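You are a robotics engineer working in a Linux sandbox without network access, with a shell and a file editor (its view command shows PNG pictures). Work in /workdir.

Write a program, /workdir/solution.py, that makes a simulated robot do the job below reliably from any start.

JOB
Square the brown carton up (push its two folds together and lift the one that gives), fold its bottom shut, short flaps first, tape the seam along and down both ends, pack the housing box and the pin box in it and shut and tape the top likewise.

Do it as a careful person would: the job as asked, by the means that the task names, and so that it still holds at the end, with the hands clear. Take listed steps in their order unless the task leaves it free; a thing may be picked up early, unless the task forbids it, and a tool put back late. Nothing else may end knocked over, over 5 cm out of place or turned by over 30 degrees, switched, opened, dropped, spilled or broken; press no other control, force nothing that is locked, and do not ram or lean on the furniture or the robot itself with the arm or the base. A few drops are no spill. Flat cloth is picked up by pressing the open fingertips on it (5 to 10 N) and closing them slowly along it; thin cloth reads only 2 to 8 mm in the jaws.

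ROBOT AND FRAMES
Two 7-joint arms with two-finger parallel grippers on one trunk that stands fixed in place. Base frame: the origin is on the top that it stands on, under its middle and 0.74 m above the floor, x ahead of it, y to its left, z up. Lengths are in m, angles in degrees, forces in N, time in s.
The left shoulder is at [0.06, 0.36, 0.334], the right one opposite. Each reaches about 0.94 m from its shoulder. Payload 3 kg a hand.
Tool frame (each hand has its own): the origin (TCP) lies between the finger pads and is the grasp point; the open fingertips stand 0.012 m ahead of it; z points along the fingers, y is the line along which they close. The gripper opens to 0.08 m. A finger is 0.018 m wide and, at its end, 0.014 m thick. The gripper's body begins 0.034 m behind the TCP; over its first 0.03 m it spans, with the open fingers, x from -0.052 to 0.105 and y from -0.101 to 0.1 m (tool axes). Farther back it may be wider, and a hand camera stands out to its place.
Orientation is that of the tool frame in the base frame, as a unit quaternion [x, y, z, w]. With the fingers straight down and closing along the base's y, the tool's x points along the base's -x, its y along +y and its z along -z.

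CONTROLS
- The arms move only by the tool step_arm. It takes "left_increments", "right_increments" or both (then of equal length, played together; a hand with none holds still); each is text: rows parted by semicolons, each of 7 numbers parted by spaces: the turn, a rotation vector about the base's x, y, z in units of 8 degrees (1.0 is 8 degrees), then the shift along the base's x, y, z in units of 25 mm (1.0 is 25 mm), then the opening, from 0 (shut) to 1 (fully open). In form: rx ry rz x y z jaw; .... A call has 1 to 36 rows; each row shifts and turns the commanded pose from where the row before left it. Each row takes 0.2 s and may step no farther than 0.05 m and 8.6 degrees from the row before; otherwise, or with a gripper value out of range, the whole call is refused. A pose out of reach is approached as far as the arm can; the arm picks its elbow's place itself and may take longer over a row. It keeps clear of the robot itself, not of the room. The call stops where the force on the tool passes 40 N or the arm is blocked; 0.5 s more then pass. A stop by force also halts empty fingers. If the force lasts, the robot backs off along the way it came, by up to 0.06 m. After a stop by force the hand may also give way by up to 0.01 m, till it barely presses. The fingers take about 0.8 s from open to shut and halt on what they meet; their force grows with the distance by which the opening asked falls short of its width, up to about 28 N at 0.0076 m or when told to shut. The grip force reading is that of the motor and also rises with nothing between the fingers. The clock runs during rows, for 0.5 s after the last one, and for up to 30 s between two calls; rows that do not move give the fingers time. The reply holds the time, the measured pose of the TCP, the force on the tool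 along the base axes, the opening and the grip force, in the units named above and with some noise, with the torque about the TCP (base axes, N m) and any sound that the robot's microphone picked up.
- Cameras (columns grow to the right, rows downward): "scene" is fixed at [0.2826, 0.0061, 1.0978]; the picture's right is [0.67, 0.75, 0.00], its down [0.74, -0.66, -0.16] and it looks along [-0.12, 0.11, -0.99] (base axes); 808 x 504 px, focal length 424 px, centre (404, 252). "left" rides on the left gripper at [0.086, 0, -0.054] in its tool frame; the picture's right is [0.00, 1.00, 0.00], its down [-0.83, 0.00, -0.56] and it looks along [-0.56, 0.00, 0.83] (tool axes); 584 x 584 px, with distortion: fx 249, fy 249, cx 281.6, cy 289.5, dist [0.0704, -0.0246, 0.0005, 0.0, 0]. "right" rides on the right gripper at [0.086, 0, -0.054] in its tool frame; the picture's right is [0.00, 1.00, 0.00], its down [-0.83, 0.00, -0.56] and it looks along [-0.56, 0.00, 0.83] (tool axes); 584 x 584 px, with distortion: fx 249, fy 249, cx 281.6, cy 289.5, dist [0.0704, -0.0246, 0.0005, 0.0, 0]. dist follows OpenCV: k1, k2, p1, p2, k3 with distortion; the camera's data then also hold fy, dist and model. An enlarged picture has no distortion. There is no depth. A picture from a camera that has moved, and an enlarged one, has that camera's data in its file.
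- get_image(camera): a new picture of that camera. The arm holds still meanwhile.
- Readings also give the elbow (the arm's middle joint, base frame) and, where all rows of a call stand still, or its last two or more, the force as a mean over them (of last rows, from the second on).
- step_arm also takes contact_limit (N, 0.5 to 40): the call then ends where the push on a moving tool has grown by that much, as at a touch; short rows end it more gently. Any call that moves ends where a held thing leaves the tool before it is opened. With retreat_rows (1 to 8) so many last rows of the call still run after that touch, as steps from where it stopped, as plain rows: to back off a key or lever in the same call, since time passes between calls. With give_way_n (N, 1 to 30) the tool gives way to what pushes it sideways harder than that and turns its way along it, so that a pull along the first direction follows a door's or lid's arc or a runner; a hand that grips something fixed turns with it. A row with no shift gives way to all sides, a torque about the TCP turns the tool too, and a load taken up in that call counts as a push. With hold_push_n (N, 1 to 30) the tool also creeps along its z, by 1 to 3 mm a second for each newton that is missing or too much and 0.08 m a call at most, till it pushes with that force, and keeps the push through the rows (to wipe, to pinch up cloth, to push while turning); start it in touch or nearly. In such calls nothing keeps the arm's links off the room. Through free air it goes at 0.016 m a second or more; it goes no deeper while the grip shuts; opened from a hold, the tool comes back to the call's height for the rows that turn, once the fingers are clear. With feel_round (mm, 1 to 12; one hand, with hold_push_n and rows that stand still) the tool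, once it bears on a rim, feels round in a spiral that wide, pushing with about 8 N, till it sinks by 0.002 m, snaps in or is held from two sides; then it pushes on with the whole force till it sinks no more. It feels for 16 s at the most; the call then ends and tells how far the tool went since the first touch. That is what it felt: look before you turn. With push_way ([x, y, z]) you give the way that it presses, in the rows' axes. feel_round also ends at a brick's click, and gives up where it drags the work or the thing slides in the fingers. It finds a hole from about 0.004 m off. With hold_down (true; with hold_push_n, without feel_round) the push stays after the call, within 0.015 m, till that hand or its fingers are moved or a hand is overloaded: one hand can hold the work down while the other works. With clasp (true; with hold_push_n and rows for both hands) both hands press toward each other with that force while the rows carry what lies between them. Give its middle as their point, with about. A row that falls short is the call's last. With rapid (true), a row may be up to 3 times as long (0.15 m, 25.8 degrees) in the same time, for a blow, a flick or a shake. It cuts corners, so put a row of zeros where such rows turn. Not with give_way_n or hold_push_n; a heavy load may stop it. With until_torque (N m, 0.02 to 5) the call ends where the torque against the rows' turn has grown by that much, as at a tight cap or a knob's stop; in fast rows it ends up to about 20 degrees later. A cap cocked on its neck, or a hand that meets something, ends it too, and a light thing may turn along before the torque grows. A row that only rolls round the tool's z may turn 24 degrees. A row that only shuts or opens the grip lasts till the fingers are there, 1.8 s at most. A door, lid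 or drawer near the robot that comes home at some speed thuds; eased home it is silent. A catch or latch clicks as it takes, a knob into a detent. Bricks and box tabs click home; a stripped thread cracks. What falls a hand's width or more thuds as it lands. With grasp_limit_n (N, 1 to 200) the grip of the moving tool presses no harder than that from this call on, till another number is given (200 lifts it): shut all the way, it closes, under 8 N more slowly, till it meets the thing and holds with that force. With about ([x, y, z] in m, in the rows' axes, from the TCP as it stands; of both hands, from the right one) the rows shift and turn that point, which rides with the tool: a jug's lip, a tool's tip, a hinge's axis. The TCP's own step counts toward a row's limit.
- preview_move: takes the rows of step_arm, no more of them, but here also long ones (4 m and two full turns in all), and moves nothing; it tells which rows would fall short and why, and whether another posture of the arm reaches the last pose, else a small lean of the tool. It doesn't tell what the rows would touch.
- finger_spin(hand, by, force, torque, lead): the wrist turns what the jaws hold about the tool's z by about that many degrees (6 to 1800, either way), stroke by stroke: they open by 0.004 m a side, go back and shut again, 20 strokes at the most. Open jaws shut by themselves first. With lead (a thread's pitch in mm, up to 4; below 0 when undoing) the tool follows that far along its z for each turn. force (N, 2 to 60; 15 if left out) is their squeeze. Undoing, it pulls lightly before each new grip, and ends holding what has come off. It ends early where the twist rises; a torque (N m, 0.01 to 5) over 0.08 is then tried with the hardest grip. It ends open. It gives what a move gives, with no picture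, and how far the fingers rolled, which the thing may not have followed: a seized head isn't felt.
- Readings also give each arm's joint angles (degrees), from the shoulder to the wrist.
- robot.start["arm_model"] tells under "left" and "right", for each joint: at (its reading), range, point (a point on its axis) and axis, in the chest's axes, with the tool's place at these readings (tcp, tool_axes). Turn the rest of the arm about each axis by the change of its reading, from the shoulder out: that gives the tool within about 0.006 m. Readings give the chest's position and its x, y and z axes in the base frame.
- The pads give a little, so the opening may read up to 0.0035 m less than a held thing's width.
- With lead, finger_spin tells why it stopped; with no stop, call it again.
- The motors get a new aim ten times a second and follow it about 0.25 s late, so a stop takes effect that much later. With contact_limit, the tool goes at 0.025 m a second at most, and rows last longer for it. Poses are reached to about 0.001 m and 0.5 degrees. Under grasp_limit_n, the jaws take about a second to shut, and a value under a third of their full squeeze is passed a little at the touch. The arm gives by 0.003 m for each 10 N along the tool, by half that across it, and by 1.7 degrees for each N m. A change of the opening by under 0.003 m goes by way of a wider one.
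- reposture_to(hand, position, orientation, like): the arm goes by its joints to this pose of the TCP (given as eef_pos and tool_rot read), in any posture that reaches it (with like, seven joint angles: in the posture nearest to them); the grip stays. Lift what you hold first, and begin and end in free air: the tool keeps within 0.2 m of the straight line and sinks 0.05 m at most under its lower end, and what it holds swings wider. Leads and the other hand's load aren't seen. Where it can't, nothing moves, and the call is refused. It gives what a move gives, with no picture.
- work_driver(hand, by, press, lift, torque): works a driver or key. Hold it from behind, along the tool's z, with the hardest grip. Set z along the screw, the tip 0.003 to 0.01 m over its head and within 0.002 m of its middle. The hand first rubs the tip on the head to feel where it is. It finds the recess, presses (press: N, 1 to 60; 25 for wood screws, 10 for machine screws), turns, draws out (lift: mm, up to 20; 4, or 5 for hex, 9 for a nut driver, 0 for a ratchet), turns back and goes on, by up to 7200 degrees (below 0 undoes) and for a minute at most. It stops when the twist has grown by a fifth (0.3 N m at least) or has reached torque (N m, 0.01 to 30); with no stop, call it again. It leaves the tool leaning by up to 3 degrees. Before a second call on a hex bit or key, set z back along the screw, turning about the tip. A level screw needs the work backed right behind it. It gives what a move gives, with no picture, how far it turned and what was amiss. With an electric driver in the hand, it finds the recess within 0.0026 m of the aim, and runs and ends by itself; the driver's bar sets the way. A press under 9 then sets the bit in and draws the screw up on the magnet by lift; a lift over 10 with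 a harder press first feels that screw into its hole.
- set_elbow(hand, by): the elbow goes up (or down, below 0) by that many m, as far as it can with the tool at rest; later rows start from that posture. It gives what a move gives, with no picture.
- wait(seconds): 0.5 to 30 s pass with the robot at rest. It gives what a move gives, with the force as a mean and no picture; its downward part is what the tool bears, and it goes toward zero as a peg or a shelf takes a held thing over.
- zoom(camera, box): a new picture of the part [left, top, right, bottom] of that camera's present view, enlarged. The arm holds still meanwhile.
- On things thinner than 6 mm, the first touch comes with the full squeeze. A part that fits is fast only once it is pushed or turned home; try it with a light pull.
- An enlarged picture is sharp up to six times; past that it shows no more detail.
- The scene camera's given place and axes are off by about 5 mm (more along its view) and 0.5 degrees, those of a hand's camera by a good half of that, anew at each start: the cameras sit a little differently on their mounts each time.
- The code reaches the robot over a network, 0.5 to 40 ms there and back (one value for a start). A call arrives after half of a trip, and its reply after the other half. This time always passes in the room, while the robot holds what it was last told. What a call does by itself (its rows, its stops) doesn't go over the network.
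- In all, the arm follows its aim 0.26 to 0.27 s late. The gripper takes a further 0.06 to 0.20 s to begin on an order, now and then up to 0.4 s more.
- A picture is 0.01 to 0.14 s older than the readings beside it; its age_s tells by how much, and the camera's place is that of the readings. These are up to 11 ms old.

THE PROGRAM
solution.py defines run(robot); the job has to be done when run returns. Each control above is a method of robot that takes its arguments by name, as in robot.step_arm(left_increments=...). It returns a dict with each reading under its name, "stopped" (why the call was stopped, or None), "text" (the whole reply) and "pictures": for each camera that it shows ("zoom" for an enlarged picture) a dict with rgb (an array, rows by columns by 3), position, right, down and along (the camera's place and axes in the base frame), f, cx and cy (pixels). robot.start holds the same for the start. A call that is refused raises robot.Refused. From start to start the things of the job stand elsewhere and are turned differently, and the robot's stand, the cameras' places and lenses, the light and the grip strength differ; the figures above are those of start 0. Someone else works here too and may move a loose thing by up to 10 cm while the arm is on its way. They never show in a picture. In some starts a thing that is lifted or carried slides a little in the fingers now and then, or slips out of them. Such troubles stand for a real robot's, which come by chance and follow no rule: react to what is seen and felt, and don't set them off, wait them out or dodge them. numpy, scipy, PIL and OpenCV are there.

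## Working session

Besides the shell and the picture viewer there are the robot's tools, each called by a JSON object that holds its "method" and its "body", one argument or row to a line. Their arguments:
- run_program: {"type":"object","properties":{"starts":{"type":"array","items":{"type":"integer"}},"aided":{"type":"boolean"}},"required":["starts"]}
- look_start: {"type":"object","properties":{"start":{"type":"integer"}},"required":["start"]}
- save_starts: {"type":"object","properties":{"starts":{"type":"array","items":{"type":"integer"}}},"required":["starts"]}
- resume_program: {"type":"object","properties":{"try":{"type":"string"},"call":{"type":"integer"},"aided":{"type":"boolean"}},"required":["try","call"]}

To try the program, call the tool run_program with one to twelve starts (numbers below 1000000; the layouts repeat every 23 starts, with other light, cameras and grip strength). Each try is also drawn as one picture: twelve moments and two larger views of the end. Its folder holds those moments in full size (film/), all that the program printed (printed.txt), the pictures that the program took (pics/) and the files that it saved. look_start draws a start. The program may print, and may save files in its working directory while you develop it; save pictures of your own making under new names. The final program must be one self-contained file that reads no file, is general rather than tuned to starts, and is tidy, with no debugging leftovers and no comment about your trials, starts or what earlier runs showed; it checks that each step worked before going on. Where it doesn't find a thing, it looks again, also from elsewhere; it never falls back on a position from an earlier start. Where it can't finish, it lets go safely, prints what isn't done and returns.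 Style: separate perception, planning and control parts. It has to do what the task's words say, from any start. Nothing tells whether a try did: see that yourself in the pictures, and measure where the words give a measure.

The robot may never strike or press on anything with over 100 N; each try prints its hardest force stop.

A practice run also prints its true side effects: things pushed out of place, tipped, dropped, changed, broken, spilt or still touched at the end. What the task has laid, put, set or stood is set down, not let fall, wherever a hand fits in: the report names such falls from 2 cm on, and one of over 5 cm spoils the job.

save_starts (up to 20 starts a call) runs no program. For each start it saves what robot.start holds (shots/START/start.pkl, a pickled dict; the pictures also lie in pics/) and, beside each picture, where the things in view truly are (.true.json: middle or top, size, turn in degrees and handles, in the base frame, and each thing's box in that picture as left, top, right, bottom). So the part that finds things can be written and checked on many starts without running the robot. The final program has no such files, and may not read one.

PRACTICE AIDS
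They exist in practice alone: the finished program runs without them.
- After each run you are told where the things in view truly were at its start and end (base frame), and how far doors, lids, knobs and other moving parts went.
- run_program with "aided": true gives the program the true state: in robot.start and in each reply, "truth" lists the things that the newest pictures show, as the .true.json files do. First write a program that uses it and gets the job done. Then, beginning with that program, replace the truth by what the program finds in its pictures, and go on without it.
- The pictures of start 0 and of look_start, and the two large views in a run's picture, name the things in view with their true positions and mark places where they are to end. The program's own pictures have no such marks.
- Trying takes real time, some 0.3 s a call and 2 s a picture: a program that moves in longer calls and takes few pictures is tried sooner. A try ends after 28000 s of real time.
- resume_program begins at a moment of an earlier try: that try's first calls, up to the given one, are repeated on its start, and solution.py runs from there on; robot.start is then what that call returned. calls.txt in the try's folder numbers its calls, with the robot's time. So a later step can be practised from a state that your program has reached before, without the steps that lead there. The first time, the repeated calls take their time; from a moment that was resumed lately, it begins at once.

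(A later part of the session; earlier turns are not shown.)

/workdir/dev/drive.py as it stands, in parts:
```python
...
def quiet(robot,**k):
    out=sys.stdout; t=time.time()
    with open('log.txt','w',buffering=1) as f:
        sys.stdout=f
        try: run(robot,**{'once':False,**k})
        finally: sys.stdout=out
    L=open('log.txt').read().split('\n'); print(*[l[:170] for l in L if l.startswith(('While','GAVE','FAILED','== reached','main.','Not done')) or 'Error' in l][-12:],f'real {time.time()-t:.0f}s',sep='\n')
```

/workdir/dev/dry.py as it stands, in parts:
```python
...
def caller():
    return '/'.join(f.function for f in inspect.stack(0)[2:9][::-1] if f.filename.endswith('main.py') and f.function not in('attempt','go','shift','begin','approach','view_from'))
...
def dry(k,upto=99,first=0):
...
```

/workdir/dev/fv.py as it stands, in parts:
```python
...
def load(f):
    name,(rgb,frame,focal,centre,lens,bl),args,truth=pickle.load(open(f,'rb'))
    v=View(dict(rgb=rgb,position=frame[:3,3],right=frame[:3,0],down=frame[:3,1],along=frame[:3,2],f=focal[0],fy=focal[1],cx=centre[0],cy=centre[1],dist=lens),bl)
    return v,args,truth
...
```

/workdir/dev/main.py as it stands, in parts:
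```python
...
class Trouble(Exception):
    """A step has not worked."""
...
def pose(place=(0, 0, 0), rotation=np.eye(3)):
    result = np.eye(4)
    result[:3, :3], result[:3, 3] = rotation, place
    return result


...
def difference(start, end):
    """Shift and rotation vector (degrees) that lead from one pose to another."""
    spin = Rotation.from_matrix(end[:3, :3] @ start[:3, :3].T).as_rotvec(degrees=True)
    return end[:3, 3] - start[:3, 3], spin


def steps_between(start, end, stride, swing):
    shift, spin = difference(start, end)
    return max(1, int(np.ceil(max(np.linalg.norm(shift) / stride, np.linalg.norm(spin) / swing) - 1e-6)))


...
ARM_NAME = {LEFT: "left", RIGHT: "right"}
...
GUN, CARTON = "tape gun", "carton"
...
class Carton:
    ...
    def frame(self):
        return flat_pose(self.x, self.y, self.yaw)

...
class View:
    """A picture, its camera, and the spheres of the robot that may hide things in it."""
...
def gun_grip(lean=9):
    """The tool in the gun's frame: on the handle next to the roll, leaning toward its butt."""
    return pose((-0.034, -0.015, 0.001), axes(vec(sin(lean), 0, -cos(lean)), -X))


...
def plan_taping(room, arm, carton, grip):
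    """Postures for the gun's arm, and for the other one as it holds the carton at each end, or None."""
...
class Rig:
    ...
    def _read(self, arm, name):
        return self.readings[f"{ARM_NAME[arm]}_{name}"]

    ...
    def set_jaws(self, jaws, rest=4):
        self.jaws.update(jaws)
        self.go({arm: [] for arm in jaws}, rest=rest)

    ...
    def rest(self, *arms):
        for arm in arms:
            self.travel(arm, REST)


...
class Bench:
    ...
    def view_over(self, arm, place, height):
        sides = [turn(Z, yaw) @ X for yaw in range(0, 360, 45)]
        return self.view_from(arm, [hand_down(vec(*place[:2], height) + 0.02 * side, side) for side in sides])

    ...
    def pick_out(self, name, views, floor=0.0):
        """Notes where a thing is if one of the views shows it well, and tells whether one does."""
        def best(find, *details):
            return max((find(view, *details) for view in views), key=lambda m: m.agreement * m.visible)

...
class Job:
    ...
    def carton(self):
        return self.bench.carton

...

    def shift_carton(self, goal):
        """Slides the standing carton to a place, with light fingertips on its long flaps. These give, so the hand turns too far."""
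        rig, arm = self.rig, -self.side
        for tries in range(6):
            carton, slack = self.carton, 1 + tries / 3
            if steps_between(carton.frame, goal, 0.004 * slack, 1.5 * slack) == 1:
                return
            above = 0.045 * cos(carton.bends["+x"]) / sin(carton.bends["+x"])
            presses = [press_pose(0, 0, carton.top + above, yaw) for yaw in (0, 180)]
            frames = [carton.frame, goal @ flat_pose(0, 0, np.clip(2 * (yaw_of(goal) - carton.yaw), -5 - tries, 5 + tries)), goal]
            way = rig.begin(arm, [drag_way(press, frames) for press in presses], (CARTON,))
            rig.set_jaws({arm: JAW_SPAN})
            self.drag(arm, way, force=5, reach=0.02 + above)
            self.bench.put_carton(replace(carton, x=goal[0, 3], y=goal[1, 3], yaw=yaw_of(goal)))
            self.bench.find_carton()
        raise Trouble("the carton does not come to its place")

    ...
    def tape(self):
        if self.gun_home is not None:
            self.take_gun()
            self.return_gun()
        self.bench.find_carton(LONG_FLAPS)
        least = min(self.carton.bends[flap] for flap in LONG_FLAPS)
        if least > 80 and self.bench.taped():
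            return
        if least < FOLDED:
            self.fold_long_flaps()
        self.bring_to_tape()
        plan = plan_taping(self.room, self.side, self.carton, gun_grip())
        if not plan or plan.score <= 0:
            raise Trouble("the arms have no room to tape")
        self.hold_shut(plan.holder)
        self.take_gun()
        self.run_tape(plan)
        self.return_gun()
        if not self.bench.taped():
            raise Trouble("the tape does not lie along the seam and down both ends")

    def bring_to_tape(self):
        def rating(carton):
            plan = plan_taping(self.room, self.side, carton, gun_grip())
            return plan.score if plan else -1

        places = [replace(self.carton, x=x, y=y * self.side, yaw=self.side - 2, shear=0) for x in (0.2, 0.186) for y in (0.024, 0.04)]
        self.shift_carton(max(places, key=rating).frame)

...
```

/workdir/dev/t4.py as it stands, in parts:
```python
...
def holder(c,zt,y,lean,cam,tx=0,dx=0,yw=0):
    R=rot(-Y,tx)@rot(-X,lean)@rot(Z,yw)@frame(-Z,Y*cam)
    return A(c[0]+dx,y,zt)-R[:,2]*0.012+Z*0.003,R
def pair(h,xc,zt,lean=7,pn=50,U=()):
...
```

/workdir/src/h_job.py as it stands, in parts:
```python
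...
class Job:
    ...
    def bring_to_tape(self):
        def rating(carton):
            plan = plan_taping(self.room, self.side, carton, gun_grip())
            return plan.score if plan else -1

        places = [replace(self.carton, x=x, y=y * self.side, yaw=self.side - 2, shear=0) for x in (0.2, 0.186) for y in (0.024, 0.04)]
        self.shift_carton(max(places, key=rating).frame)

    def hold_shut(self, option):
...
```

```bash
cd /workdir; cat src/f_control.py src/g_bench.py; cat dev/drive.py
```

```text
# ======================================================================================
# Control
# ======================================================================================

class Rig:
    """The robot's controls in terms of poses. It keeps the arms of its room up to date."""

    def __init__(self, robot):
        self.robot, self.readings, self.sounds = robot, {}, []
        self.room = Room({})
        self._note(robot.start)
        self.jaws = dict.fromkeys(ARM_NAME, JAW_SPAN)
        self.corrections = {}            # of the hands' cameras

    def _note(self, reply):
        self.readings.update(reply)
        self.room.joints.update({arm: np.array(self._read(arm, "joint angles")) for arm in ARM_NAME})
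        for line in reply.get("text", "").splitlines():
            if line.startswith("heard"):
                self.sounds += re.findall("rip|snap", line)
        return reply

    def _read(self, arm, name):
        return self.readings[f"{ARM_NAME[arm]}_{name}"]

    def _judge(self, reply, exact=True):
        """Whether a call has ended at a touch that was asked for. Other stops are troubles."""
        stop = self._note(reply)["stopped"]
        if stop and "held thing left" in stop:
            raise Slipped("a thing slipped out of the fingers")
        if stop and "as much as was asked" not in stop:
            raise Blocked(stop)
        if exact and "out of reach" in reply["text"]:
            raise Blocked("an arm fell short of its aim")
        return bool(stop)

    def tool(self, arm):
        return pose(self._read(arm, "eef_pos"), Rotation.from_quat(self._read(arm, "tool_rot")).as_matrix())

    def force(self, arm):
        return np.array(self._read(arm, "contact_force"))

    def opening(self, arm):
        return self._read(arm, "opening")

    def view(self, arm=None):
        """A new view from a hand's camera, or from the scene camera."""
        camera = ARM_NAME.get(arm, "scene")
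        picture = self._note(self.robot.get_image(camera=camera))["pictures"][camera]
        return View(picture, self.room.blockers(arm), self.corrections.get(arm, pose()))

    def play(self, ways, stride=0.02, swing=5, rest=1, exact=True, **manner):
        """Shifts and turns each hand as its way does, from wherever it is aimed now."""
        rows = {arm: [] for arm in ways}
        for leg in range(max(map(len, ways.values())) - 1):
            ends = {arm: [way[min(leg + i, len(way) - 1)] for i in (0, 1)] for arm, way in ways.items()}
            count = max(steps_between(*pair, stride, swing) for pair in ends.values())
            for arm, pair in ends.items():
                shift, spin = difference(*pair)
                rows[arm] += [np.r_[spin / 8, shift / 0.025] / count] * count
        for arm in ways:
            rows[arm] = [" ".join(f"{value:.5f}" for value in (*row, self.jaws[arm] / JAW_SPAN))
                         for row in rows[arm] + [np.zeros(6)] * rest]
        for first in range(0, max(map(len, rows.values())), 36):
            increments = {f"{ARM_NAME[arm]}_increments": "; ".join(rows[arm][first:first + 36]) for arm in ways}
            try:
                if self._judge(self.robot.step_arm(**increments, **manner), exact):
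                    return True
            except self.robot.Refused as refusal:
                raise Blocked(f"a move was refused: {refusal}") from refusal
        return False

    def go(self, ways, **manner):
        """Leads each hand from where it is through the poses of its way."""
        return self.play({arm: [self.tool(arm), *way] for arm, way in ways.items()}, **manner)

    def shift(self, arm, by, **manner):
        return self.go({arm: [moved(self.tool(arm), by)]}, **manner)

    def feel(self, arm, by, force=2.5, stride=0.002):
        """Creeps along a shift till the tool touches something; tells whether it has."""
        return self.shift(arm, by, stride=stride, contact_limit=force)

    def bear(self, arm, direction, force, way=None, rest=8, **manner):
        """Pushes in a direction with a steady force, at rest or along a way."""
        self.play({arm: way or [self.tool(arm)]}, rest=rest, hold_push_n=force,
                  push_way=[float(value) for value in direction], **manner)

    def set_jaws(self, jaws, rest=4):
        self.jaws.update(jaws)
        self.go({arm: [] for arm in jaws}, rest=rest)

    def travel(self, arm, goal):
        """Takes an arm to a posture, round whatever is in the way."""
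        for attempt in range(10):
            for corner in route(self.room, arm, goal, seed=attempt) or ():
                if not self._swing(arm, corner, 20 if attempt else 55):
                    break
            there = steps_between(self.tool(arm), tool_pose(arm, goal), 0.02, 5) == 1
            if np.abs(self.room.joints[arm] - goal).max() < (25 if there else 12):
                return
        raise Blocked(f"the {ARM_NAME[arm]} arm found no way")

    def _swing(self, arm, goal, most):
        """A straight joint move in pieces; tells whether the arm has kept to it.

        Where a piece is refused, the tool alone is led a little on.
        """
        start = self.room.joints[arm]
        for joints in np.linspace(start, goal, int(np.ceil((np.abs(goal - start).max() - 0.3) / most)) + 1)[1:]:
            tool = tool_pose(arm, joints)
            try:
                self._judge(self.robot.reposture_to(
                    hand=ARM_NAME[arm], position=tool[:3, 3].tolist(), like=joints.tolist(),
                    orientation=Rotation.from_matrix(tool[:3, :3]).as_quat().tolist()))
            except self.robot.Refused:
                line = np.linspace(self.room.joints[arm], joints, 6)[1:]
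                self.go({arm: [tool_pose(arm, q) for q in line if np.abs(q - self.room.joints[arm]).max() <= 20]}, exact=False)
                return False
            if np.abs(self.room.joints[arm] - joints).max() > 20:
                return False
        return True

    def begin(self, arm, ways, touch=()):
        """Takes an arm to the beginning of the best of the ways, and returns that way."""
        found = [option for way in ways for option in options(self.room, arm, way, touch)]
        for option in ranked(self.room, arm, found)[:4]:
            if route(self.room, arm, option.path[0]):
                self.travel(arm, option.path[0])
                return option.way
        raise Blocked(f"the {ARM_NAME[arm]} arm cannot get at it")

    def onward(self, arm, ways, touch):
        """The best of the ways for an arm to go on from where it is, or None."""
        here, starts = self.tool(arm), self.room.joints[arm][None]
        found = ranked(self.room, arm, [option for way in ways for option in options(self.room, arm, [here, *way], touch, starts)])
        return found[0].way[1:] if found else None

    def begin_both(self, ways, touch):
        """Likewise for both arms, each with its own list of ways."""
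        pair = paired(self.room, ways, touch)
        if not pair:
            raise Blocked("the arms cannot both get at it")
        self.rest(list(pair)[1])
        for arm, option in pair.items():
            self.travel(arm, option.path[0])
        return {arm: option.way for arm, option in pair.items()}

    def rest(self, *arms):
        for arm in arms:
            self.travel(arm, REST)
# ======================================================================================
# The job: keeping track of the things
# ======================================================================================

GUN_EXTENT = cuboid((-0.154, -0.063, 0), (0.154, 0.063, 2 * GUN_HALF_THICKNESS))
FLAT_EXTENT = cuboid((-OPEN_END, -(LENGTH + WIDTH) / 2, 0), (OPEN_END, (LENGTH + WIDTH) / 2, 3 * BOARD))


class Bench:
    """Knows where the things are, and looks for them."""

    def __init__(self, rig):
        self.rig, self.room = rig, rig.room
        self.frames = {}                 # of the boxes, the gun and the flat carton
        self.sizes = dict(BOX_SIZE)      # as each box lies
        self.side = None                 # of the fold that gives; the tape gun lies there too
        self.tube, self.opening = None, 0.0
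        self.carton = None

    def put(self, name, frame):
        extent = {GUN: GUN_EXTENT, CARTON: FLAT_EXTENT}[name] if name not in self.sizes else box_shape(self.sizes[name])[0]
        self.frames[name] = frame
        self.room.blocks[name] = [Block.around(frame, extent)]

    def put_tube(self, frame, opening):
        self.tube, self.opening = frame, opening
        self.room.blocks[CARTON] = [Block.around(frame, tube_shape(opening, self.side)[0])]

    def put_carton(self, carton):
        self.carton = carton
        self.room.blocks[CARTON] = [Block.around(*board) for board in carton.boards()]

    def view_from(self, arm, tools):
        self.rig.begin(arm, [[tool] for tool in tools])
        return self.rig.view(arm)

    def view_over(self, arm, place, height):
        sides = [turn(Z, yaw) @ X for yaw in range(0, 360, 45)]
        return self.view_from(arm, [hand_down(vec(*place[:2], height) + 0.02 * side, side) for side in sides])

    def overviews(self, arm):
        """A view ahead, and one over the arm's own side of the table."""
        return [self.view_from(arm, [hand_down((0.32, arm * 0.13, 0.52), -X)]),
                self.view_from(arm, [hand_down((0.27, arm * 0.36, 0.48), X)])]

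    # ---- what lies on the table

    def pick_out(self, name, views, floor=0.0):
        """Notes where a thing is if one of the views shows it well, and tells whether one does."""
        def best(find, *details):
            return max((find(view, *details) for view in views), key=lambda m: m.agreement * m.visible)

        if name in self.sizes:
            lies = [self.sizes[name]] + [BOX_SIZE[name][order] for order in ([0, 1, 2], [0, 2, 1], [1, 2, 0])]
            match = first_good(best(find_box, BOX_COLOUR[name], size, floor) for size in lies)
        else:
            match = best(find_gun if name == GUN else find_flat_carton)
        if not match.good(0.6):
            return False
        if name in self.sizes:
            self.sizes[name] = match.size
        self.put(name, raised(flat_pose(*match.values), floor))
        return True

    def search(self, name):
        """Looks for a thing from place after place."""
        self.rig.rest(LEFT, RIGHT)
        if self.pick_out(name, [self.rig.view()]):
            return
        for arm in ARM_NAME:
            for place in ((0.2, 0), (0.25, arm * 0.3), (0.2, arm * 0.6), (0, arm * 0.6), (0.45, arm * 0.3)):
                if self.pick_out(name, [self.view_over(arm, place, 0.47)]):
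                    return
            self.rig.rest(arm)
        raise Trouble(f"the {name} is nowhere to be seen")

    def survey(self):
        views = [view for arm in ARM_NAME for view in self.overviews(arm)]
        if leaflet := find_leaflet(views[::2]):
            frame, first, last = leaflet
            self.room.blocks["leaflet"] = [Block.around(frame, cuboid((-0.008, first, 0), (0.05, last, LEAFLET_HEIGHT)))]
        for name in (*BOX_SIZE, GUN, CARTON):
            if not self.pick_out(name, views):
                self.search(name)
        self.side = LEFT if sum(giving_side(view, self.frames[CARTON]) for view in views) > 0 else RIGHT

    def true_camera(self, arm):
        """Looks at a box with the hand turned one way and the opposite way. The box lies half way between."""
        name = min(BOX_SIZE, key=lambda name: np.linalg.norm(self.frames[name][:2, 3] - (0.25, 0)))
        self.rig.rest(-arm)
        for _ in range(3):
            box, seen = self.frames[name][:3, 3], []
            places = [box + part * (vec(0.3, 0, 0) - box) for part in (0.3, 0.6)]
            ways = [[hand_down(place + Z * 0.3, turn(Z, yaw + by) @ (place - box)) for by in (-90, 0, 90)][::order]
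                    for place in places for yaw in (0, 180) for order in (1, -1)]
            for part in np.array_split(self.rig.begin(arm, ways), [1]):
                self.rig.go({arm: part}, swing=8, rest=3)
                view = self.rig.view(arm)
                if not self.pick_out(name, [view]):
                    self.search(name)
                    break
                seen.append(self.frames[name][:3, 3])
            if len(seen) == 2 and np.linalg.norm(seen[1] - seen[0]) < 0.035:
                self.rig.corrections[arm] = camera_correction(view, seen[1], np.mean(seen, 0))
                return
        raise Trouble(f"the {name} is not seen twice in one place")

    def look_at(self, arm, name):
        if not self.pick_out(name, [self.view_over(arm, self.frames[name][:2, 3] + (0.03, 0), 0.36)]):
            self.search(name)
        return self.frames[name]

    def approach(self, arm, name, ways_for, touch):
        """Brings a hand over a thing, looks at it from there, and returns the way for where it is.

        There is no way (None) if it is not where it was thought to be.
        """
        self.rig.begin(arm, ways_for(self.frames[name]), touch)
        if not self.pick_out(name, [self.rig.view(arm)], self.frames[name][2, 3]):
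            self.search(name)
            return None
        here = self.rig.tool(arm)
        return self.rig.onward(arm, [way for way in ways_for(self.frames[name]) if steps_between(here, way[0], 0.025, 12) == 1], touch)

    # ---- the carton

    def find_tube(self):
        """Looks at the carton on its long wall, and tells how far it is open."""
        arm, middle = -self.side, carry_points(self.tube, tube_shape(self.opening, self.side)[0].mean(0))
        for height in (0.39, 0.5):
            tools = [hand_down((x, middle[1] + y, height), X) for x in (0.33, 0.37) for y in (0, arm * 0.04)]
            match = fit_tube(self.view_from(arm, tools), self.tube, self.side, self.opening)
            if match.good():
                self.put_tube(flat_pose(*match.values[:3]), match.values[3])
                return self.opening
        raise Trouble("the carton is not to be seen")

    def find_carton(self, doubts=(), arm=None):
        """Looks at the standing carton from above, and returns the view."""
        arm = arm or -self.side
        self.rig.rest(-arm)
        for above in (0.17, 0.28):
            view = self.view_over(arm, (self.carton.x, self.carton.y), self.carton.middle + OPEN_END + above)
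            carton, match = fit_carton(view, self.carton, doubts)
            if match.good():
                self.put_carton(carton)
                return view
        raise Trouble("the carton is not to be seen")

    def packed(self, name, floor):
        """Whether a box lies in the carton's middle, clear of where the short flaps swing."""
        view, carton = self.find_carton(), self.carton
        match = find_box(view, BOX_COLOUR[name], self.sizes[name], floor)
        frame = raised(flat_pose(*match.values), floor)
        corners = carry_points(np.linalg.inv(carton.frame) @ frame, box_shape(self.sizes[name])[0])
        reach = np.abs(corners).max(0)
        if match.good(0.5, 0.4) and reach[0] < WIDTH / 2 + 0.015 and reach[1] < LENGTH / 2:
            self.put(name, frame)
            return reach[1] < LENGTH / 2 - FLAP + 0.008
        return False

    def taped(self):
        """Whether tape lies along the whole seam and down both ends."""
        if not seam_taped(self.find_carton(), self.carton):
            return False
        for end in (self.side, -self.side):
            self.rig.rest(end)
            place = vec(0, end * 0.15, self.carton.top + 0.08)
            tools = [self.carton.frame @ hand_down(place, turn(Z, yaw) @ Y * end) for yaw in (0, 25, -25)]
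            if not end_taped(self.view_from(-end, tools), self.carton, end):
                return False
        return True
"""dev harness: logs, pickles the job at each stage, resumes."""
import sys,pickle,json,time,os,traceback,glob
sys.path.insert(0,'/workdir/dev')
import numpy as np, main
from main import *
np.set_printoptions(precision=4,suppress=True,linewidth=200)
class Proxy:
    def __init__(s,robot,n0=0,verbose=False):
        s._r=robot; s.n=n0; s.start=robot.start; s.Refused=robot.Refused; s.truth=robot.start.get('truth'); s.verbose=verbose; s.t=robot.start['time_s']; s.pic=0
    def __getattr__(s,name):
        f=getattr(s._r,name)
        def call(**kw):
            try: r=f(**kw)
            except s.Refused as e:
                print(f'   [{s.n}] REFUSED {name} {str(e)[:60]}',*(refusal(kw) if name=='reposture_to' else ())); raise
            s.n+=1; s.t=r.get('time_s',s.t)
            if name in('get_image','zoom'):
                s.pic+=1
                if 'truth' in r: s.truth=r['truth']
                if kw.get('camera')=='scene': print(f'   [{s.n}|pic{s.pic}] scene',truth('carton'))
            extra=[l[:260] for l in r.get('text','').split('\n') if name in('step_arm','reposture_to','wait') and l and not l.startswith(('time_s','left_','right_','chest')) and 'so far' not in l and 'joints allow' not in l]
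            if name=='step_arm' and (s.verbose or [e for e in extra if 'as much as' not in e]):
                hs=[h for h in('left','right') if h+'_increments' in kw or np.linalg.norm(r.get(h+'_contact_force',0))>8]
                print(f'   [{s.n}]',*[f"{h[0]} p{np.round(r[h+'_eef_pos'],4).tolist()} F{r[h+'_contact_force']} o{r[h+'_opening']}{' g%.0f'%r[h+'_grasp_force'] if r[h+'_grasp_force']>15 else ''} q{np.round(r[h+'_joint angles']).astype(int).tolist()}" for h in hs],{k:v for k,v in kw.items() if 'incr' not in k and k!='push_way'} or '',*extra)
            elif name=='reposture_to' and (hs:=[h for h in('left','right') if np.linalg.norm(r.get(h+'_contact_force',0))>8]): print(f'   [{s.n}]',*[f"{h[0]} p{np.round(r[h+'_eef_pos'],4).tolist()} F{r[h+'_contact_force']} rp" for h in hs],*extra)
            elif extra and name!='step_arm': print(f'   [{s.n}] {name}',*extra)
            if PEEK[0] and name=='step_arm' and JOB[0].holds_gun() and abs(JOB[0].rig.tool(JOB[0].side)[1,3])<0.4: peek(s,r)
            return r
        return call
PEEK=[False]
def peek(s,r):
    job=JOB[0]; job.rig._note(r); T={}
    for c in('scene',ARM_NAME[-job.side]):
        q=s._r.get_image(camera=c); s.n+=1; T.update({t['name']:t for t in q['truth']})
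    G=job.rig.tool(job.side)@np.linalg.inv(gun_grip())
    pickle.dump((G,T,job.carton),open(f'peek_{s.n:04d}.pkl','wb'))
P=None; QUIET=[False]; JOB=[None]
def refusal(kw):
    import sc
    job=JOB[0]; arm=1 if kw['hand']=='left' else -1; a=job.room.joints[arm]; b=np.array(kw['like']); o=Option(0,None,np.linspace(a,b,10))
    return kw['hand'],a.round().astype(int).tolist(),b.round().astype(int).tolist(),sc.parts(job.room,arm,o),sc.who(job.room,arm,o)
def short(n): return n.replace('brown carton','C').replace(' bottom flap','B').replace(' top flap','T').replace(' wall','W').replace('left','l').replace('right','r').replace('front','f').replace('back','k').replace(' ','')
def truth(*keys):
    if keys==('carton',):
        T={short(t['name']):t for t in P.truth or [] if 'carton' in t['name']}
        W=[np.array(T[k]['centre']) for k in('ClW','CrW','CfW','CkW') if k in T]
        return ' '.join(f"{k[1:]}:"+(f"{t['now']:.0f}" if 'now' in t else f"{t.get('centre',t.get('top'))},{t.get('yaw')}") for k,t in sorted(T.items()))
    return ' '.join(f"{short(t['name'])}:"+(f"{t['now']:.0f}" if 'now' in t else f"{t.get('centre',t.get('top'))},{t.get('yaw')}"+(f",t{t['tilt']}" if t.get('tilt') else '')) for t in sorted(P.truth or [],key=lambda t:t['name']) if any(k in t['name'] for k in keys))
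def spy(name,keys):
    f=getattr(main,name)
    def g(*a,**k):
        r=f(*a,**k); m=r[-1] if isinstance(r,tuple) else r
        if name in('fit_tube','fit_carton'):
            v=a[0]; pickle.dump((name,(v.rgb,v.frame,v.focal,v.centre,v.lens,v.blockers),a[1:],P.truth),open(f'fit_{P.n:04d}.pkl','wb'))
        if QUIET[0]: return r
        if name=='find_box': keys[:]=[{'blue':'housing','green':'pin box'}[a[1]]]
        print(f'   [{P.n}|pic{P.pic}] {name}',(f'{m.values.round(3).tolist()} a{m.agreement:.2f} v{m.visible:.2f}' if isinstance(m,Match) else f'{m.x:.4f} {m.y:.4f} {m.yaw:.2f}' if isinstance(m,Carton) else m),'|',truth(*keys)); return r
    setattr(main,name,g)
def spies():
    for n,k in (('find_box',['box']),('find_gun',['gun']),('find_flat_carton',['carton']),('fit_tube',['carton']),('fit_carton',['carton'])): spy(n,k)
    for n in('seam_taped','end_taped','handle_width'): spy(n,[])
    rk=main.ranked
    def ranked(room,arm,found):
        r=rk(room,arm,found)
        if not r or r[0].score<0.5: print(f'   [{P.n}] plan {ARM_NAME[arm]}',f'{r[0].score:.2f} {r[0].path[0].round().astype(int).tolist()}' if r else f'NONE best {max([o.score for o in found],default=-9):.2f}')
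        return r
    main.ranked=ranked
def run(robot,resume=None,until=None,verbose=False,extra=None,once=True):
    global P
    spies()
    if resume:
        k,n,job=pickle.load(open(f'/workdir/runs/{resume[0]}/state_{resume[1]}.pkl','rb')); P=Proxy(robot,n,verbose); job.rig.robot=P; patch(job)
    else: k=0; P=Proxy(robot,0,verbose); job=Job(P)
    steps=job.steps(); JOB[0]=job
    try:
        for i in range(k,len(steps)+1):
            job.rig.robot=None; pickle.dump((i,P.n,job),open(f'state_{i}.pkl','wb')); job.rig.robot=P
            if i==len(steps) or i==until: print(f'== reached {i} call {P.n} t {P.t:.0f}'); break
            print(f'== {i} {steps[i][0]} call {P.n} t {P.t:.0f}'); QUIET[0]=i==0
            if once: steps[i][1]()
            elif not job.attempt(*steps[i]): print('GAVE UP'); break
        if extra: extra(job,P)
    except Exception:
        print('FAILED',''.join(traceback.format_exc().splitlines(True)[-9:]))
def patch(job):
    job.rig.sounds=[]; job.rig.__dict__.setdefault('corrections',{})
def job_at(robot,tr,stage,n=0,verbose=False):
    global P
    spies()
    k,_,job=pickle.load(open(f'/workdir/runs/{tr}/state_{stage}.pkl','rb')); P=Proxy(robot,n,verbose); job.rig.robot=P; patch(job); job.rig._note(robot.start); JOB[0]=job
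    return job
def quiet(robot,**k):
    out=sys.stdout; t=time.time()
    with open('log.txt','w',buffering=1) as f:
        sys.stdout=f
        try: run(robot,**{'once':False,**k})
        finally: sys.stdout=out
    L=open('log.txt').read().split('\n'); print(*[l[:170] for l in L if l.startswith(('While','GAVE','FAILED','== reached','main.','Not done')) or 'Error' in l][-12:],f'real {time.time()-t:.0f}s',sep='\n')
```

```bash
cd /workdir; cat dev/dry.py; cat dev/d2.sh; cat dev/ed.py; cat dev/build.py
```

```text
"""kinematic dry run"""
import main,pickle,sys,traceback,inspect
from sc import *
LOG=[]; PATHS=[]
def caller():
    return '/'.join(f.function for f in inspect.stack(0)[2:9][::-1] if f.filename.endswith('main.py') and f.function not in('attempt','go','shift','begin','approach','view_from'))
class Bot:
    Refused=KeyError
    def __init__(s,k): s.start=pickle.load(open(f'/workdir/shots/{k}/start.pkl','rb'))
class FRig(Rig):
    def tool(s,arm): return tool_pose(arm,s.room.joints[arm])
    def force(s,arm):
        c=caller()
        if 'square_up' in c: return vec(0,arm*22,0)
        return vec(0,0,4)
    def opening(s,arm):
        c=caller(); return 0.053 if 'box' in c else 0.022 if 'gun' in c else 0.013
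    def view(s,arm=None): return None
    def _swing(s,arm,goal,most): s.room.joints[arm]=np.array(goal,float); return True
    def feel(s,arm,by,**k): s.shift(arm,np.array(by)*0.55); return True
    def bear(s,arm,d,f,way=None,**k):
        s.sounds+=['rip']*3
        if way: s.play({arm:way})
    def play(s,ways,**k):
        for arm,way in ways.items():
            T=[s.tool(arm)]
            for a,b in zip(way,way[1:]):
                sh,sp=difference(a,b); T.append(pose(T[-1][:3,3]+sh,turn(sp,1)@T[-1][:3,:3]))
            if len(T)<2: continue
            P,e=follow(arm,s.room.joints[arm][None],subdivide(T,*FINE)); P=P[0]
            g=s.room.clearance(arm,P,('table',*s.room.blocks)).min() if len(ways)==1 else 1
            if e[0]>0.005 or joint_margin(P).min()<2 or g<0: LOG.append(f'!{caller()} err{e[0]:.3f} jm{joint_margin(P).min():.0f} gap{g:.3f}')
            s.room.joints[arm]=P[-1]; PATHS.append(P)
        return False
def truth(k):
    T=layout(k); side=1 if T['housing box']['centre'][1]<0 else -1
    F={n:fr(T[n]) for n in BOX_SIZE}
    import json,os
    G=json.load(open('/workdir/dev/layouts.json'))[str(k)]
    F[GUN]=flat_pose(*G['gun']); F[CARTON]=flat_pose(*G['flat'])
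    return side,F,G.get('leaf')
def leafblock(x,y,yaw): return [Block.around(flat_pose(x,y,yaw+90)@pose((-0.0965,0,0),turn(Y,28)),cuboid((-0.008,-0.25,0),(0.05,0.25,0.3)))]
def dry(k,upto=99,first=0):
    side,F,lf=truth(k); main.Rig=FRig; job=Job(Bot(k)); b=job.bench
    def survey():
        for arm in ARM_NAME: b.overviews(arm)
        for n,f in F.items(): b.put(n,f)
        if lf: job.room.blocks['leaflet']=leafblock(*lf)
        b.side=side
    b.survey=survey; once=[1]
    def pick_out(name,*a):
        if name==CARTON and abs(b.frames[name][1,3])<0.05 and once: once.pop(); b.put(name,b.frames[name]@flat_pose(0.01,-0.01*side,yaw_of(F[CARTON])+3))
        return True
    b.pick_out=pick_out
    main.fit_tube=lambda v,f,s,o:Match(vec(*f[:2,3],yaw_of(f),o),1,1)
    main.fit_carton=lambda v,g,d:(g,Match(0,1,1))
    main.seam_taped=main.end_taped=lambda *a:True; main.handle_width=lambda v:1; main.camera_correction=lambda *a:pose(); job.tape_runs=lambda:False
    main.find_box=lambda v,c,size,floor:(lambda f:Match(vec(*f[:2,3],yaw_of(f)),1,1))(b.frames['housing box' if c=='blue' else 'pin box'])
    def pt(*a):
        p=PT(*a)
        if 'bring' not in caller() and 'rating' not in caller(): LOG.append('plan %.2f'%(p.score if p else -9)+f' x{a[2].x:.3f} g{p.gun.score:.2f} h{p.holder.score:.2f} b{p.backstop.score:.2f} '+(' | '.join(parts(replace(a[0],loads={a[1]:gun_load(a[3]),-a[1]:NO_LOAD}),m,o,(CARTON,)) for m,o in((a[1],p.gun),(-a[1],p.holder),(-a[1],p.backstop))) if p.score<0.45 else ''))
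        return p
    main.plan_taping=pt
    main.print=lambda *a,**k:LOG.append('plan %.2f'%a[1]) if str(a[0])=='plan' else None
    def ranked(room,arm,found):
        r=RK(room,arm,found)
        if not r or r[0].score<0.3:
            o=r[0] if r else max(found,key=lambda o:o.score,default=None)
            LOG.append(f'{caller()} {o.score:.2f} '+parts(room,arm,o,('table',CARTON)) if o else caller()+' none')
        return r
    main.ranked=ranked; LOG.clear(); t=time.time()
    for i,(name,step) in enumerate(job.steps()[:upto]):
        n=len(LOG)
        try: step()
        except Trouble as e: LOG.append(f'FAIL {i} {name}: {e}'); break
    print(f'== {k} side {side} {time.time()-t:.0f}s',*dict.fromkeys(LOG),sep='\n   ',flush=True)
    return job
RK=main.ranked; PT=main.plan_taping
if __name__=='__main__':
    for k in sys.argv[1].split(','): dry(int(k),int(sys.argv[2]) if len(sys.argv)>2 else 99)
    pickle.dump(np.vstack(PATHS),open(f'/tmp/paths_{sys.argv[1]}.pkl','wb'))
cd /workdir; python3 dev/build.py; cd dev; export OMP_NUM_THREADS=1 OPENBLAS_NUM_THREADS=1
(python3 dry.py $1 $3 > /tmp/a.txt 2>&1 & python3 dry.py $2 $3 > /tmp/b.txt 2>&1; wait); cat /tmp/a.txt /tmp/b.txt
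def sub(f,*pairs):
    p='/workdir/'+f; s=open(p).read()
    for a,b in zip(pairs[::2],pairs[1::2]):
        assert s.count(a)>=1,('missing',a)
        s=s.replace(a,b)
    open(p,'w').write(s)
import glob,sys
def source(): return '\n\n'.join(open(f).read() for f in sorted(glob.glob('/workdir/src/[a-z]_*.py')))
if __name__=='__main__':
    s=source(); open('/workdir/dev/main.py','w').write(s); compile(s,'main','exec')
    if len(sys.argv)>1: open('/workdir/solution.py','w').write(s)
```

```bash
cd /workdir; cat > /tmp/e.py <<'E'
import sys; sys.path.insert(0,'/workdir/dev'); from ed import sub
sub('src/h_job.py','''        places = [replace(self.carton, x=x, y=y * self.side, yaw=self.side - 2, shear=0) for x in (0.2, 0.186) for y in (0.024, 0.04)]
''','''        places = [replace(self.carton, x=x, y=y * self.side, yaw=self.side - 2, shear=0)
                  for x, y in ((0.2, 0.024), (0.2, 0.04), (0.188, 0.024), (0.188, 0.04), (0.18, 0.024), (0.172, 0.024))]
''')
sub('dev/dry.py',"if 'bring' not in caller() and 'rating' not in caller():","if p and 'bring' not in caller() and 'rating' not in caller():")
E
python3 /tmp/e.py; time sh dev/d2.sh 13,11,1,10 15,4,7,2
```

```text
== 13 side -1 45s
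   plan 0.66 x0.200 g0.62 h0.75 b1.00 
   tape/take_gun/free_gun 0.25 jm:5.174 dex:0.064 base:0.006 tape gun:0.001
   tape/take_gun 0.22 jm:3.500 dex:0.019 base:0.007 tape gun:-0.030
   tape/return_gun 0.22 jm:9.774 dex:0.020 base:0.007 leaflet:0.015
   pack_boxes/carry_box/reach_box 0.29 jm:13.415 dex:0.080 other:0.009 housing box:0.032 pin box:-0.008 carton:0.012
   pack_boxes/carry_box/reach_box/onward 0.29 jm:13.415 dex:0.077 other:0.009 pin box:-0.000 carton:0.012
   plan 0.31 x0.172 g0.29 h0.51 b0.62 jm:14.534 dex:0.084 base:0.012 self:0.011 other:-0.041 pin box:0.020 leaflet:0.007 | jm:10.064 dex:0.018 post:0.031 carton:0.015 | jm:10.024 dex:0.093 post:0.019 carton:0.032
== 11 side -1 49s
   square_up/draw_flat_carton/align_flat_carton/begin_both/paired 0.25 jm:3.943 dex:0.076 post:0.009 other:-0.028
   plan 0.66 x0.200 g0.62 h0.75 b1.00 
   pack_boxes/carry_box/reach_box 0.29 jm:13.415 dex:0.080 other:0.009 housing box:0.032 pin box:-0.008 carton:0.012
   pack_boxes/carry_box/reach_box/onward 0.29 jm:13.415 dex:0.077 other:0.009 pin box:-0.000 carton:0.012
   plan 0.52 x0.172 g0.49 h0.51 b0.62 
== 1 side 1 51s
   plan 0.56 x0.188 g0.52 h1.00 b0.71 
   tape/taped 0.15 jm:16.500 dex:0.140 other:0.005
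   pack_boxes/carry_box/reach_box 0.29 jm:13.415 dex:0.080 other:0.009 housing box:0.032 pin box:-0.008 carton:0.012
   pack_boxes/carry_box/reach_box/onward 0.29 jm:13.415 dex:0.077 other:0.009 pin box:-0.000 carton:0.012
   plan 0.71 x0.188 g0.67 h1.00 b0.70 
== 10 side -1 54s
   square_up/draw_flat_carton/align_flat_carton/begin_both/paired 0.24 jm:3.775 dex:0.071 post:0.017 other:-0.031
   plan 0.66 x0.200 g0.62 h0.75 b1.00 
   pack_boxes/carry_box/reach_box 0.29 jm:13.415 dex:0.080 other:0.009 housing box:0.032 pin box:-0.008 carton:0.012
   pack_boxes/carry_box/reach_box/onward 0.29 jm:13.415 dex:0.077 other:0.009 pin box:-0.000 carton:0.012
   plan 0.52 x0.188 g0.67 h0.49 b0.78 
== 15 side -1 41s
   plan 0.63 x0.200 g0.60 h0.60 b1.00 
   pack_boxes/carry_box/reach_box 0.29 jm:13.415 dex:0.080 other:0.009 housing box:0.032 pin box:-0.008 carton:0.012
   pack_boxes/carry_box/reach_box/onward 0.29 jm:13.415 dex:0.077 other:0.009 pin box:-0.000 carton:0.012
   plan 0.18 x0.172 g0.16 h0.51 b0.62 jm:14.534 dex:0.084 base:0.012 self:0.011 other:-0.041 pin box:0.020 leaflet:0.005 | jm:10.064 dex:0.018 post:0.031 carton:0.015 | jm:10.024 dex:0.093 post:0.019 carton:0.032
== 4 side -1 61s
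   park_boxes/carry_box/reach_box 0.28 jm:11.800 dex:0.085 base:0.009 other:0.013 pin box:-0.008
   park_boxes/carry_box/reach_box/onward 0.28 jm:11.800 dex:0.085 base:0.008 other:0.010 pin box:-0.000
   square_up/draw_flat_carton/align_flat_carton/begin_both/paired 0.20 jm:3.261 dex:0.058 post:0.025 other:-0.039
   plan 0.66 x0.200 g0.62 h0.75 b1.00 
   pack_boxes/carry_box/reach_box 0.29 jm:13.415 dex:0.080 other:0.009 housing box:0.032 pin box:-0.008 carton:0.012
   pack_boxes/carry_box/reach_box/onward 0.29 jm:13.415 dex:0.077 other:0.009 pin box:-0.000 carton:0.012
   plan 0.52 x0.188 g0.67 h0.49 b0.78 
== 7 side 1 49s
   plan 0.56 x0.188 g0.52 h1.00 b0.71 
   tape/taped 0.15 jm:16.500 dex:0.140 other:0.005
   pack_boxes/carry_box/reach_box 0.29 jm:13.415 dex:0.080 other:0.009 housing box:0.032 pin box:-0.008 carton:0.012
   pack_boxes/carry_box/reach_box/onward 0.29 jm:13.415 dex:0.077 other:0.009 pin box:-0.000 carton:0.012
   plan 0.71 x0.188 g0.67 h1.00 b0.70 
== 2 side -1 54s
   plan 0.66 x0.200 g0.62 h0.75 b1.00 
   pack_boxes/carry_box/reach_box 0.29 jm:13.415 dex:0.080 other:0.009 housing box:0.032 pin box:-0.008 carton:0.012
   pack_boxes/carry_box/reach_box/onward 0.29 jm:13.415 dex:0.077 other:0.009 pin box:-0.000 carton:0.012
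   plan 0.52 x0.188 g0.67 h0.49 b0.78 
real	3m25.733s
user	6m20.878s
sys	0m14.962s
```

```bash
cd /workdir/dev; export OMP_NUM_THREADS=1 OPENBLAS_NUM_THREADS=1; cat > /tmp/scan.py <<'E'
import sys; sys.path.insert(0,'/workdir/dev')
import dry; from dry import *
k=int(sys.argv[1]); job=dry(k,11) if callable(dry) else dry.dry(k,11)
for x in (0.164,0.172,0.18):
  for y in (0.008,0.024,0.04):
    row=[]
    for yaw in (-9,-6,-3,0,3):
        p=PT(job.room,job.side,replace(job.carton,x=x,y=y*job.side,yaw=yaw,shear=0),gun_grip())
        row.append(f'{p.gun.score:.2f}/{p.holder.score:.2f}/{p.backstop.score:.2f}' if p else '     none     ')
    print(x,y,*row,flush=True)
E
(python3 /tmp/scan.py 13 > /tmp/a.txt 2>&1 & python3 /tmp/scan.py 15 > /tmp/b.txt 2>&1; wait); tail -n 9 /tmp/a.txt; echo; tail -n 9 /tmp/b.txt; python3 -c "
import json; G=json.load(open('/workdir/dev/layouts.json'))
for k,v in G.items(): print(k,v.get('leaf'))"
```

```text
0.164 0.008      none           none      0.45/0.27/0.40 0.13/0.14/0.39      none     
0.164 0.024      none           none      0.27/0.42/0.54 0.11/0.05/0.47      none     
0.164 0.04      none           none      0.06/0.46/0.58 0.08/0.08/0.46      none     
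0.172 0.008      none      0.19/0.40/0.45 0.31/0.31/0.48      none           none     
0.172 0.024      none      0.08/0.42/0.61 0.29/0.51/0.62      none           none     
0.172 0.04      none           none      0.26/0.54/0.58      none           none     
0.18 0.008      none      0.31/0.44/0.49 0.08/0.34/0.47      none           none     
0.18 0.024      none      0.32/0.41/0.66 0.05/0.48/0.66      none           none     
0.18 0.04      none      0.10/0.39/0.76 0.03/0.57/0.72      none           none     

0.164 0.008      none           none      0.45/0.27/0.40 0.28/0.14/0.39      none     
0.164 0.024      none           none      0.27/0.42/0.54 0.50/0.05/0.47      none     
0.164 0.04      none           none      0.06/0.46/0.58 0.48/0.08/0.46 0.18/0.01/0.31
0.172 0.008      none           none      0.29/0.31/0.48 0.52/0.30/0.43 0.00/-0.10/0.43
0.172 0.024      none           none      0.16/0.51/0.62 0.52/0.24/0.55 0.23/-0.05/0.51
0.172 0.04      none           none      0.06/0.54/0.58 0.42/0.27/0.65 0.44/0.03/0.53
0.18 0.008      none           none      0.12/0.34/0.47 0.43/0.32/0.47 0.25/0.09/0.46
0.18 0.024      none           none           none      0.32/0.40/0.61 0.47/-0.04/0.60
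0.18 0.04      none           none           none      0.21/0.47/0.65 0.57/0.00/0.70
0 None
1 None
2 [0.529, -0.25, -90.0]
3 [0.559, -0.073, -87.0]
4 [0.537, -0.137, -85.0]
5 [0.523, -0.193, -91.0]
6 None
7 None
8 None
9 [0.529, -0.25, -90.0]
10 [0.498, -0.187, -78.0]
11 [0.471, -0.053, -87.0]
12 [0.566, -0.134, -90.0]
13 [0.453, -0.284, -93.0]
14 [0.529, -0.25, -90.0]
15 [0.49, -0.091, -76.0]
16 None
17 None
18 None
19 None
20 None
21 [0.529, -0.25, -90.0]
22 None
```

```bash
cd /workdir; cat > /tmp/e.py <<'E'
import sys; sys.path.insert(0,'/workdir/dev'); from ed import sub
sub('src/h_job.py','''        places = [replace(self.carton, x=x, y=y * self.side, yaw=self.side - 2, shear=0)
                  for x, y in ((0.2, 0.024), (0.2, 0.04), (0.188, 0.024), (0.188, 0.04), (0.18, 0.024), (0.172, 0.024))]
        self.shift_carton(max(places, key=rating).frame)
''','''        def best(xs, ys, turns):
            places = [replace(self.carton, x=x, y=y * self.side, yaw=self.side - 2 + by, shear=0)
                      for x, y, by in itertools.product(xs, ys, turns)]
            return max(((rating(place), place) for place in places), key=lambda pair: pair[0])

        score, goal = best((0.2, 0.188), (0.024, 0.04), (0,))
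        if score < 0.3:
            _, goal = best((0.18, 0.172), (0.024,), (-3, 0, 3))
        for slack in (1, 0.4):
            self.shift_carton(goal.frame, slack)
            plan = plan_taping(self.room, self.side, self.carton, gun_grip())
            if plan and plan.score > 0:
                return plan
        raise Trouble("the arms have no room to tape")
''',
'''    def bring_to_tape(self):
''','''    def bring_to_tape(self):
        """Slides the carton to where the arms have most room to tape it, and returns the plan for that."""
''',
'''        self.bring_to_tape()
        plan = plan_taping(self.room, self.side, self.carton, gun_grip())
        if not plan or plan.score <= 0:
            raise Trouble("the arms have no room to tape")
''','''        plan = self.bring_to_tape()
''',
'def shift_carton(self, goal):','def shift_carton(self, goal, slack=1):',
'''            carton, slack = self.carton, 1 + tries / 3
            if steps_between(carton.frame, goal, 0.004 * slack, 1.5 * slack) == 1:
''','''            carton, near = self.carton, slack + tries / 3
            if steps_between(carton.frame, goal, 0.004 * near, 1.5 * near) == 1:
''')
sub('dev/dry.py',"if p and 'bring' not in caller() and 'rating' not in caller():","if p and 'rating' not in caller():")
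E
python3 /tmp/e.py; time sh dev/d2.sh 0,3,5,6,8,9,12,14,16 17,18,19,20,21,22 2; sh dev/d2.sh 13 15
cat > solution.py <<'E'
import sys; sys.path.insert(0,'/workdir/dev'); import drive
import numpy as np
from main import *
def run(robot):
    def extra(job,P):
        for arm in ARM_NAME:
            C=job.rig.corrections[arm]; print('corr',arm,(C[:3,3]*1000).round(1),difference(pose(),C)[1].round(2))
        for arm in ARM_NAME:
            job.rig.rest(-arm)
            for name in (GUN,CARTON,'pin box'):
                if name==GUN and arm!=job.side: continue
                v=job.bench.view_over(arm,job.bench.frames[name][:2,3]+(0.03,0),0.36)
                out=[]
                for on in (0,1):
                    v2=View({'rgb':v.rgb,'position':np.zeros(3),'right':X,'down':Y,'along':Z,'f':v.focal[0],'fy':v.focal[1],'cx':v.centre[0],'cy':v.centre[1],'dist':v.lens},v.blockers)
                    v2.frame=v.frame if on else v.frame@np.linalg.inv(job.rig.corrections[arm])
                    job.bench.pick_out(name,[v2]); out.append(job.bench.frames[name][:2,3].copy())
                if name==CARTON:
                    W=[t for t in P.truth if 'carton' in t['name'] and 'wall' in t['name']]; t=np.mean([w['centre'] for w in W],0)[:2] if len(W)==4 else np.full(2,np.nan)
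                else: t=np.array([t for t in P.truth if name in t['name']][0]['centre'][:2])
                print('ERR',arm,name,((out[0]-t)*1000).round(1),((out[1]-t)*1000).round(1))
        for arm in ARM_NAME:
            job.rig.rest(arm); job.rig.set_jaws({arm:0},rest=8); print('ERR grip',arm,job.rig._read(arm,'grasp_force'))
    drive.quiet(robot,verbose=True,until=1,extra=extra)
E
```

```text
== 0 side 1 2s
   park_boxes/carry_box/reach_box 0.25 jm:12.013 dex:0.085 base:0.008 other:0.010 housing box:0.022 pin box:-0.008
   park_boxes/carry_box/reach_box/onward 0.25 jm:12.013 dex:0.084 base:0.007 other:0.011 housing box:0.017 pin box:-0.000
== 3 side -1 2s
== 5 side -1 2s
== 6 side 1 2s
== 8 side 1 2s
   park_boxes/carry_box/reach_box 0.29 jm:5.480 dex:0.084 base:0.010 other:0.009 housing box:0.022 pin box:-0.008
   park_boxes/carry_box/reach_box/onward 0.29 jm:5.480 dex:0.084 base:0.010 other:0.010 housing box:0.017 pin box:-0.000
== 9 side -1 2s
== 12 side -1 2s
== 14 side -1 2s
== 16 side 1 2s
== 17 side 1 2s
== 18 side 1 2s
== 19 side 1 2s
== 20 side 1 2s
== 21 side -1 2s
== 22 side 1 2s
== 13 side -1 37s
   plan 0.66 x0.200 g0.62 h0.75 b1.00 
   tape/take_gun/free_gun 0.25 jm:5.174 dex:0.064 base:0.006 tape gun:0.001
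   tape/take_gun 0.22 jm:3.500 dex:0.019 base:0.007 tape gun:-0.030
   tape/return_gun 0.22 jm:9.774 dex:0.020 base:0.007 leaflet:0.015
   pack_boxes/carry_box/reach_box 0.29 jm:13.415 dex:0.080 other:0.009 housing box:0.032 pin box:-0.008 carton:0.012
   pack_boxes/carry_box/reach_box/onward 0.29 jm:13.415 dex:0.077 other:0.009 pin box:-0.000 carton:0.012
   plan 0.34 x0.180 g0.32 h0.41 b0.66 jm:12.804 dex:0.085 base:0.007 self:0.017 other:-0.052 pin box:0.020 leaflet:0.013 | jm:7.131 dex:0.015 post:0.020 carton:0.017 | jm:10.606 dex:0.093 post:0.024 carton:0.032
== 15 side -1 35s
   plan 0.63 x0.200 g0.60 h0.60 b1.00 
   pack_boxes/carry_box/reach_box 0.29 jm:13.415 dex:0.080 other:0.009 housing box:0.032 pin box:-0.008 carton:0.012
   pack_boxes/carry_box/reach_box/onward 0.29 jm:13.415 dex:0.077 other:0.009 pin box:-0.000 carton:0.012
   plan 0.34 x0.180 g0.32 h0.40 b0.61 jm:18.966 dex:0.078 base:0.025 self:0.025 other:-0.041 pin box:0.020 leaflet:0.010 | jm:7.461 dex:0.020 post:0.013 carton:0.017 | jm:10.463 dex:0.094 post:0.019 carton:0.032
real	0m18.700s
user	0m29.285s
sys	0m1.144s
```

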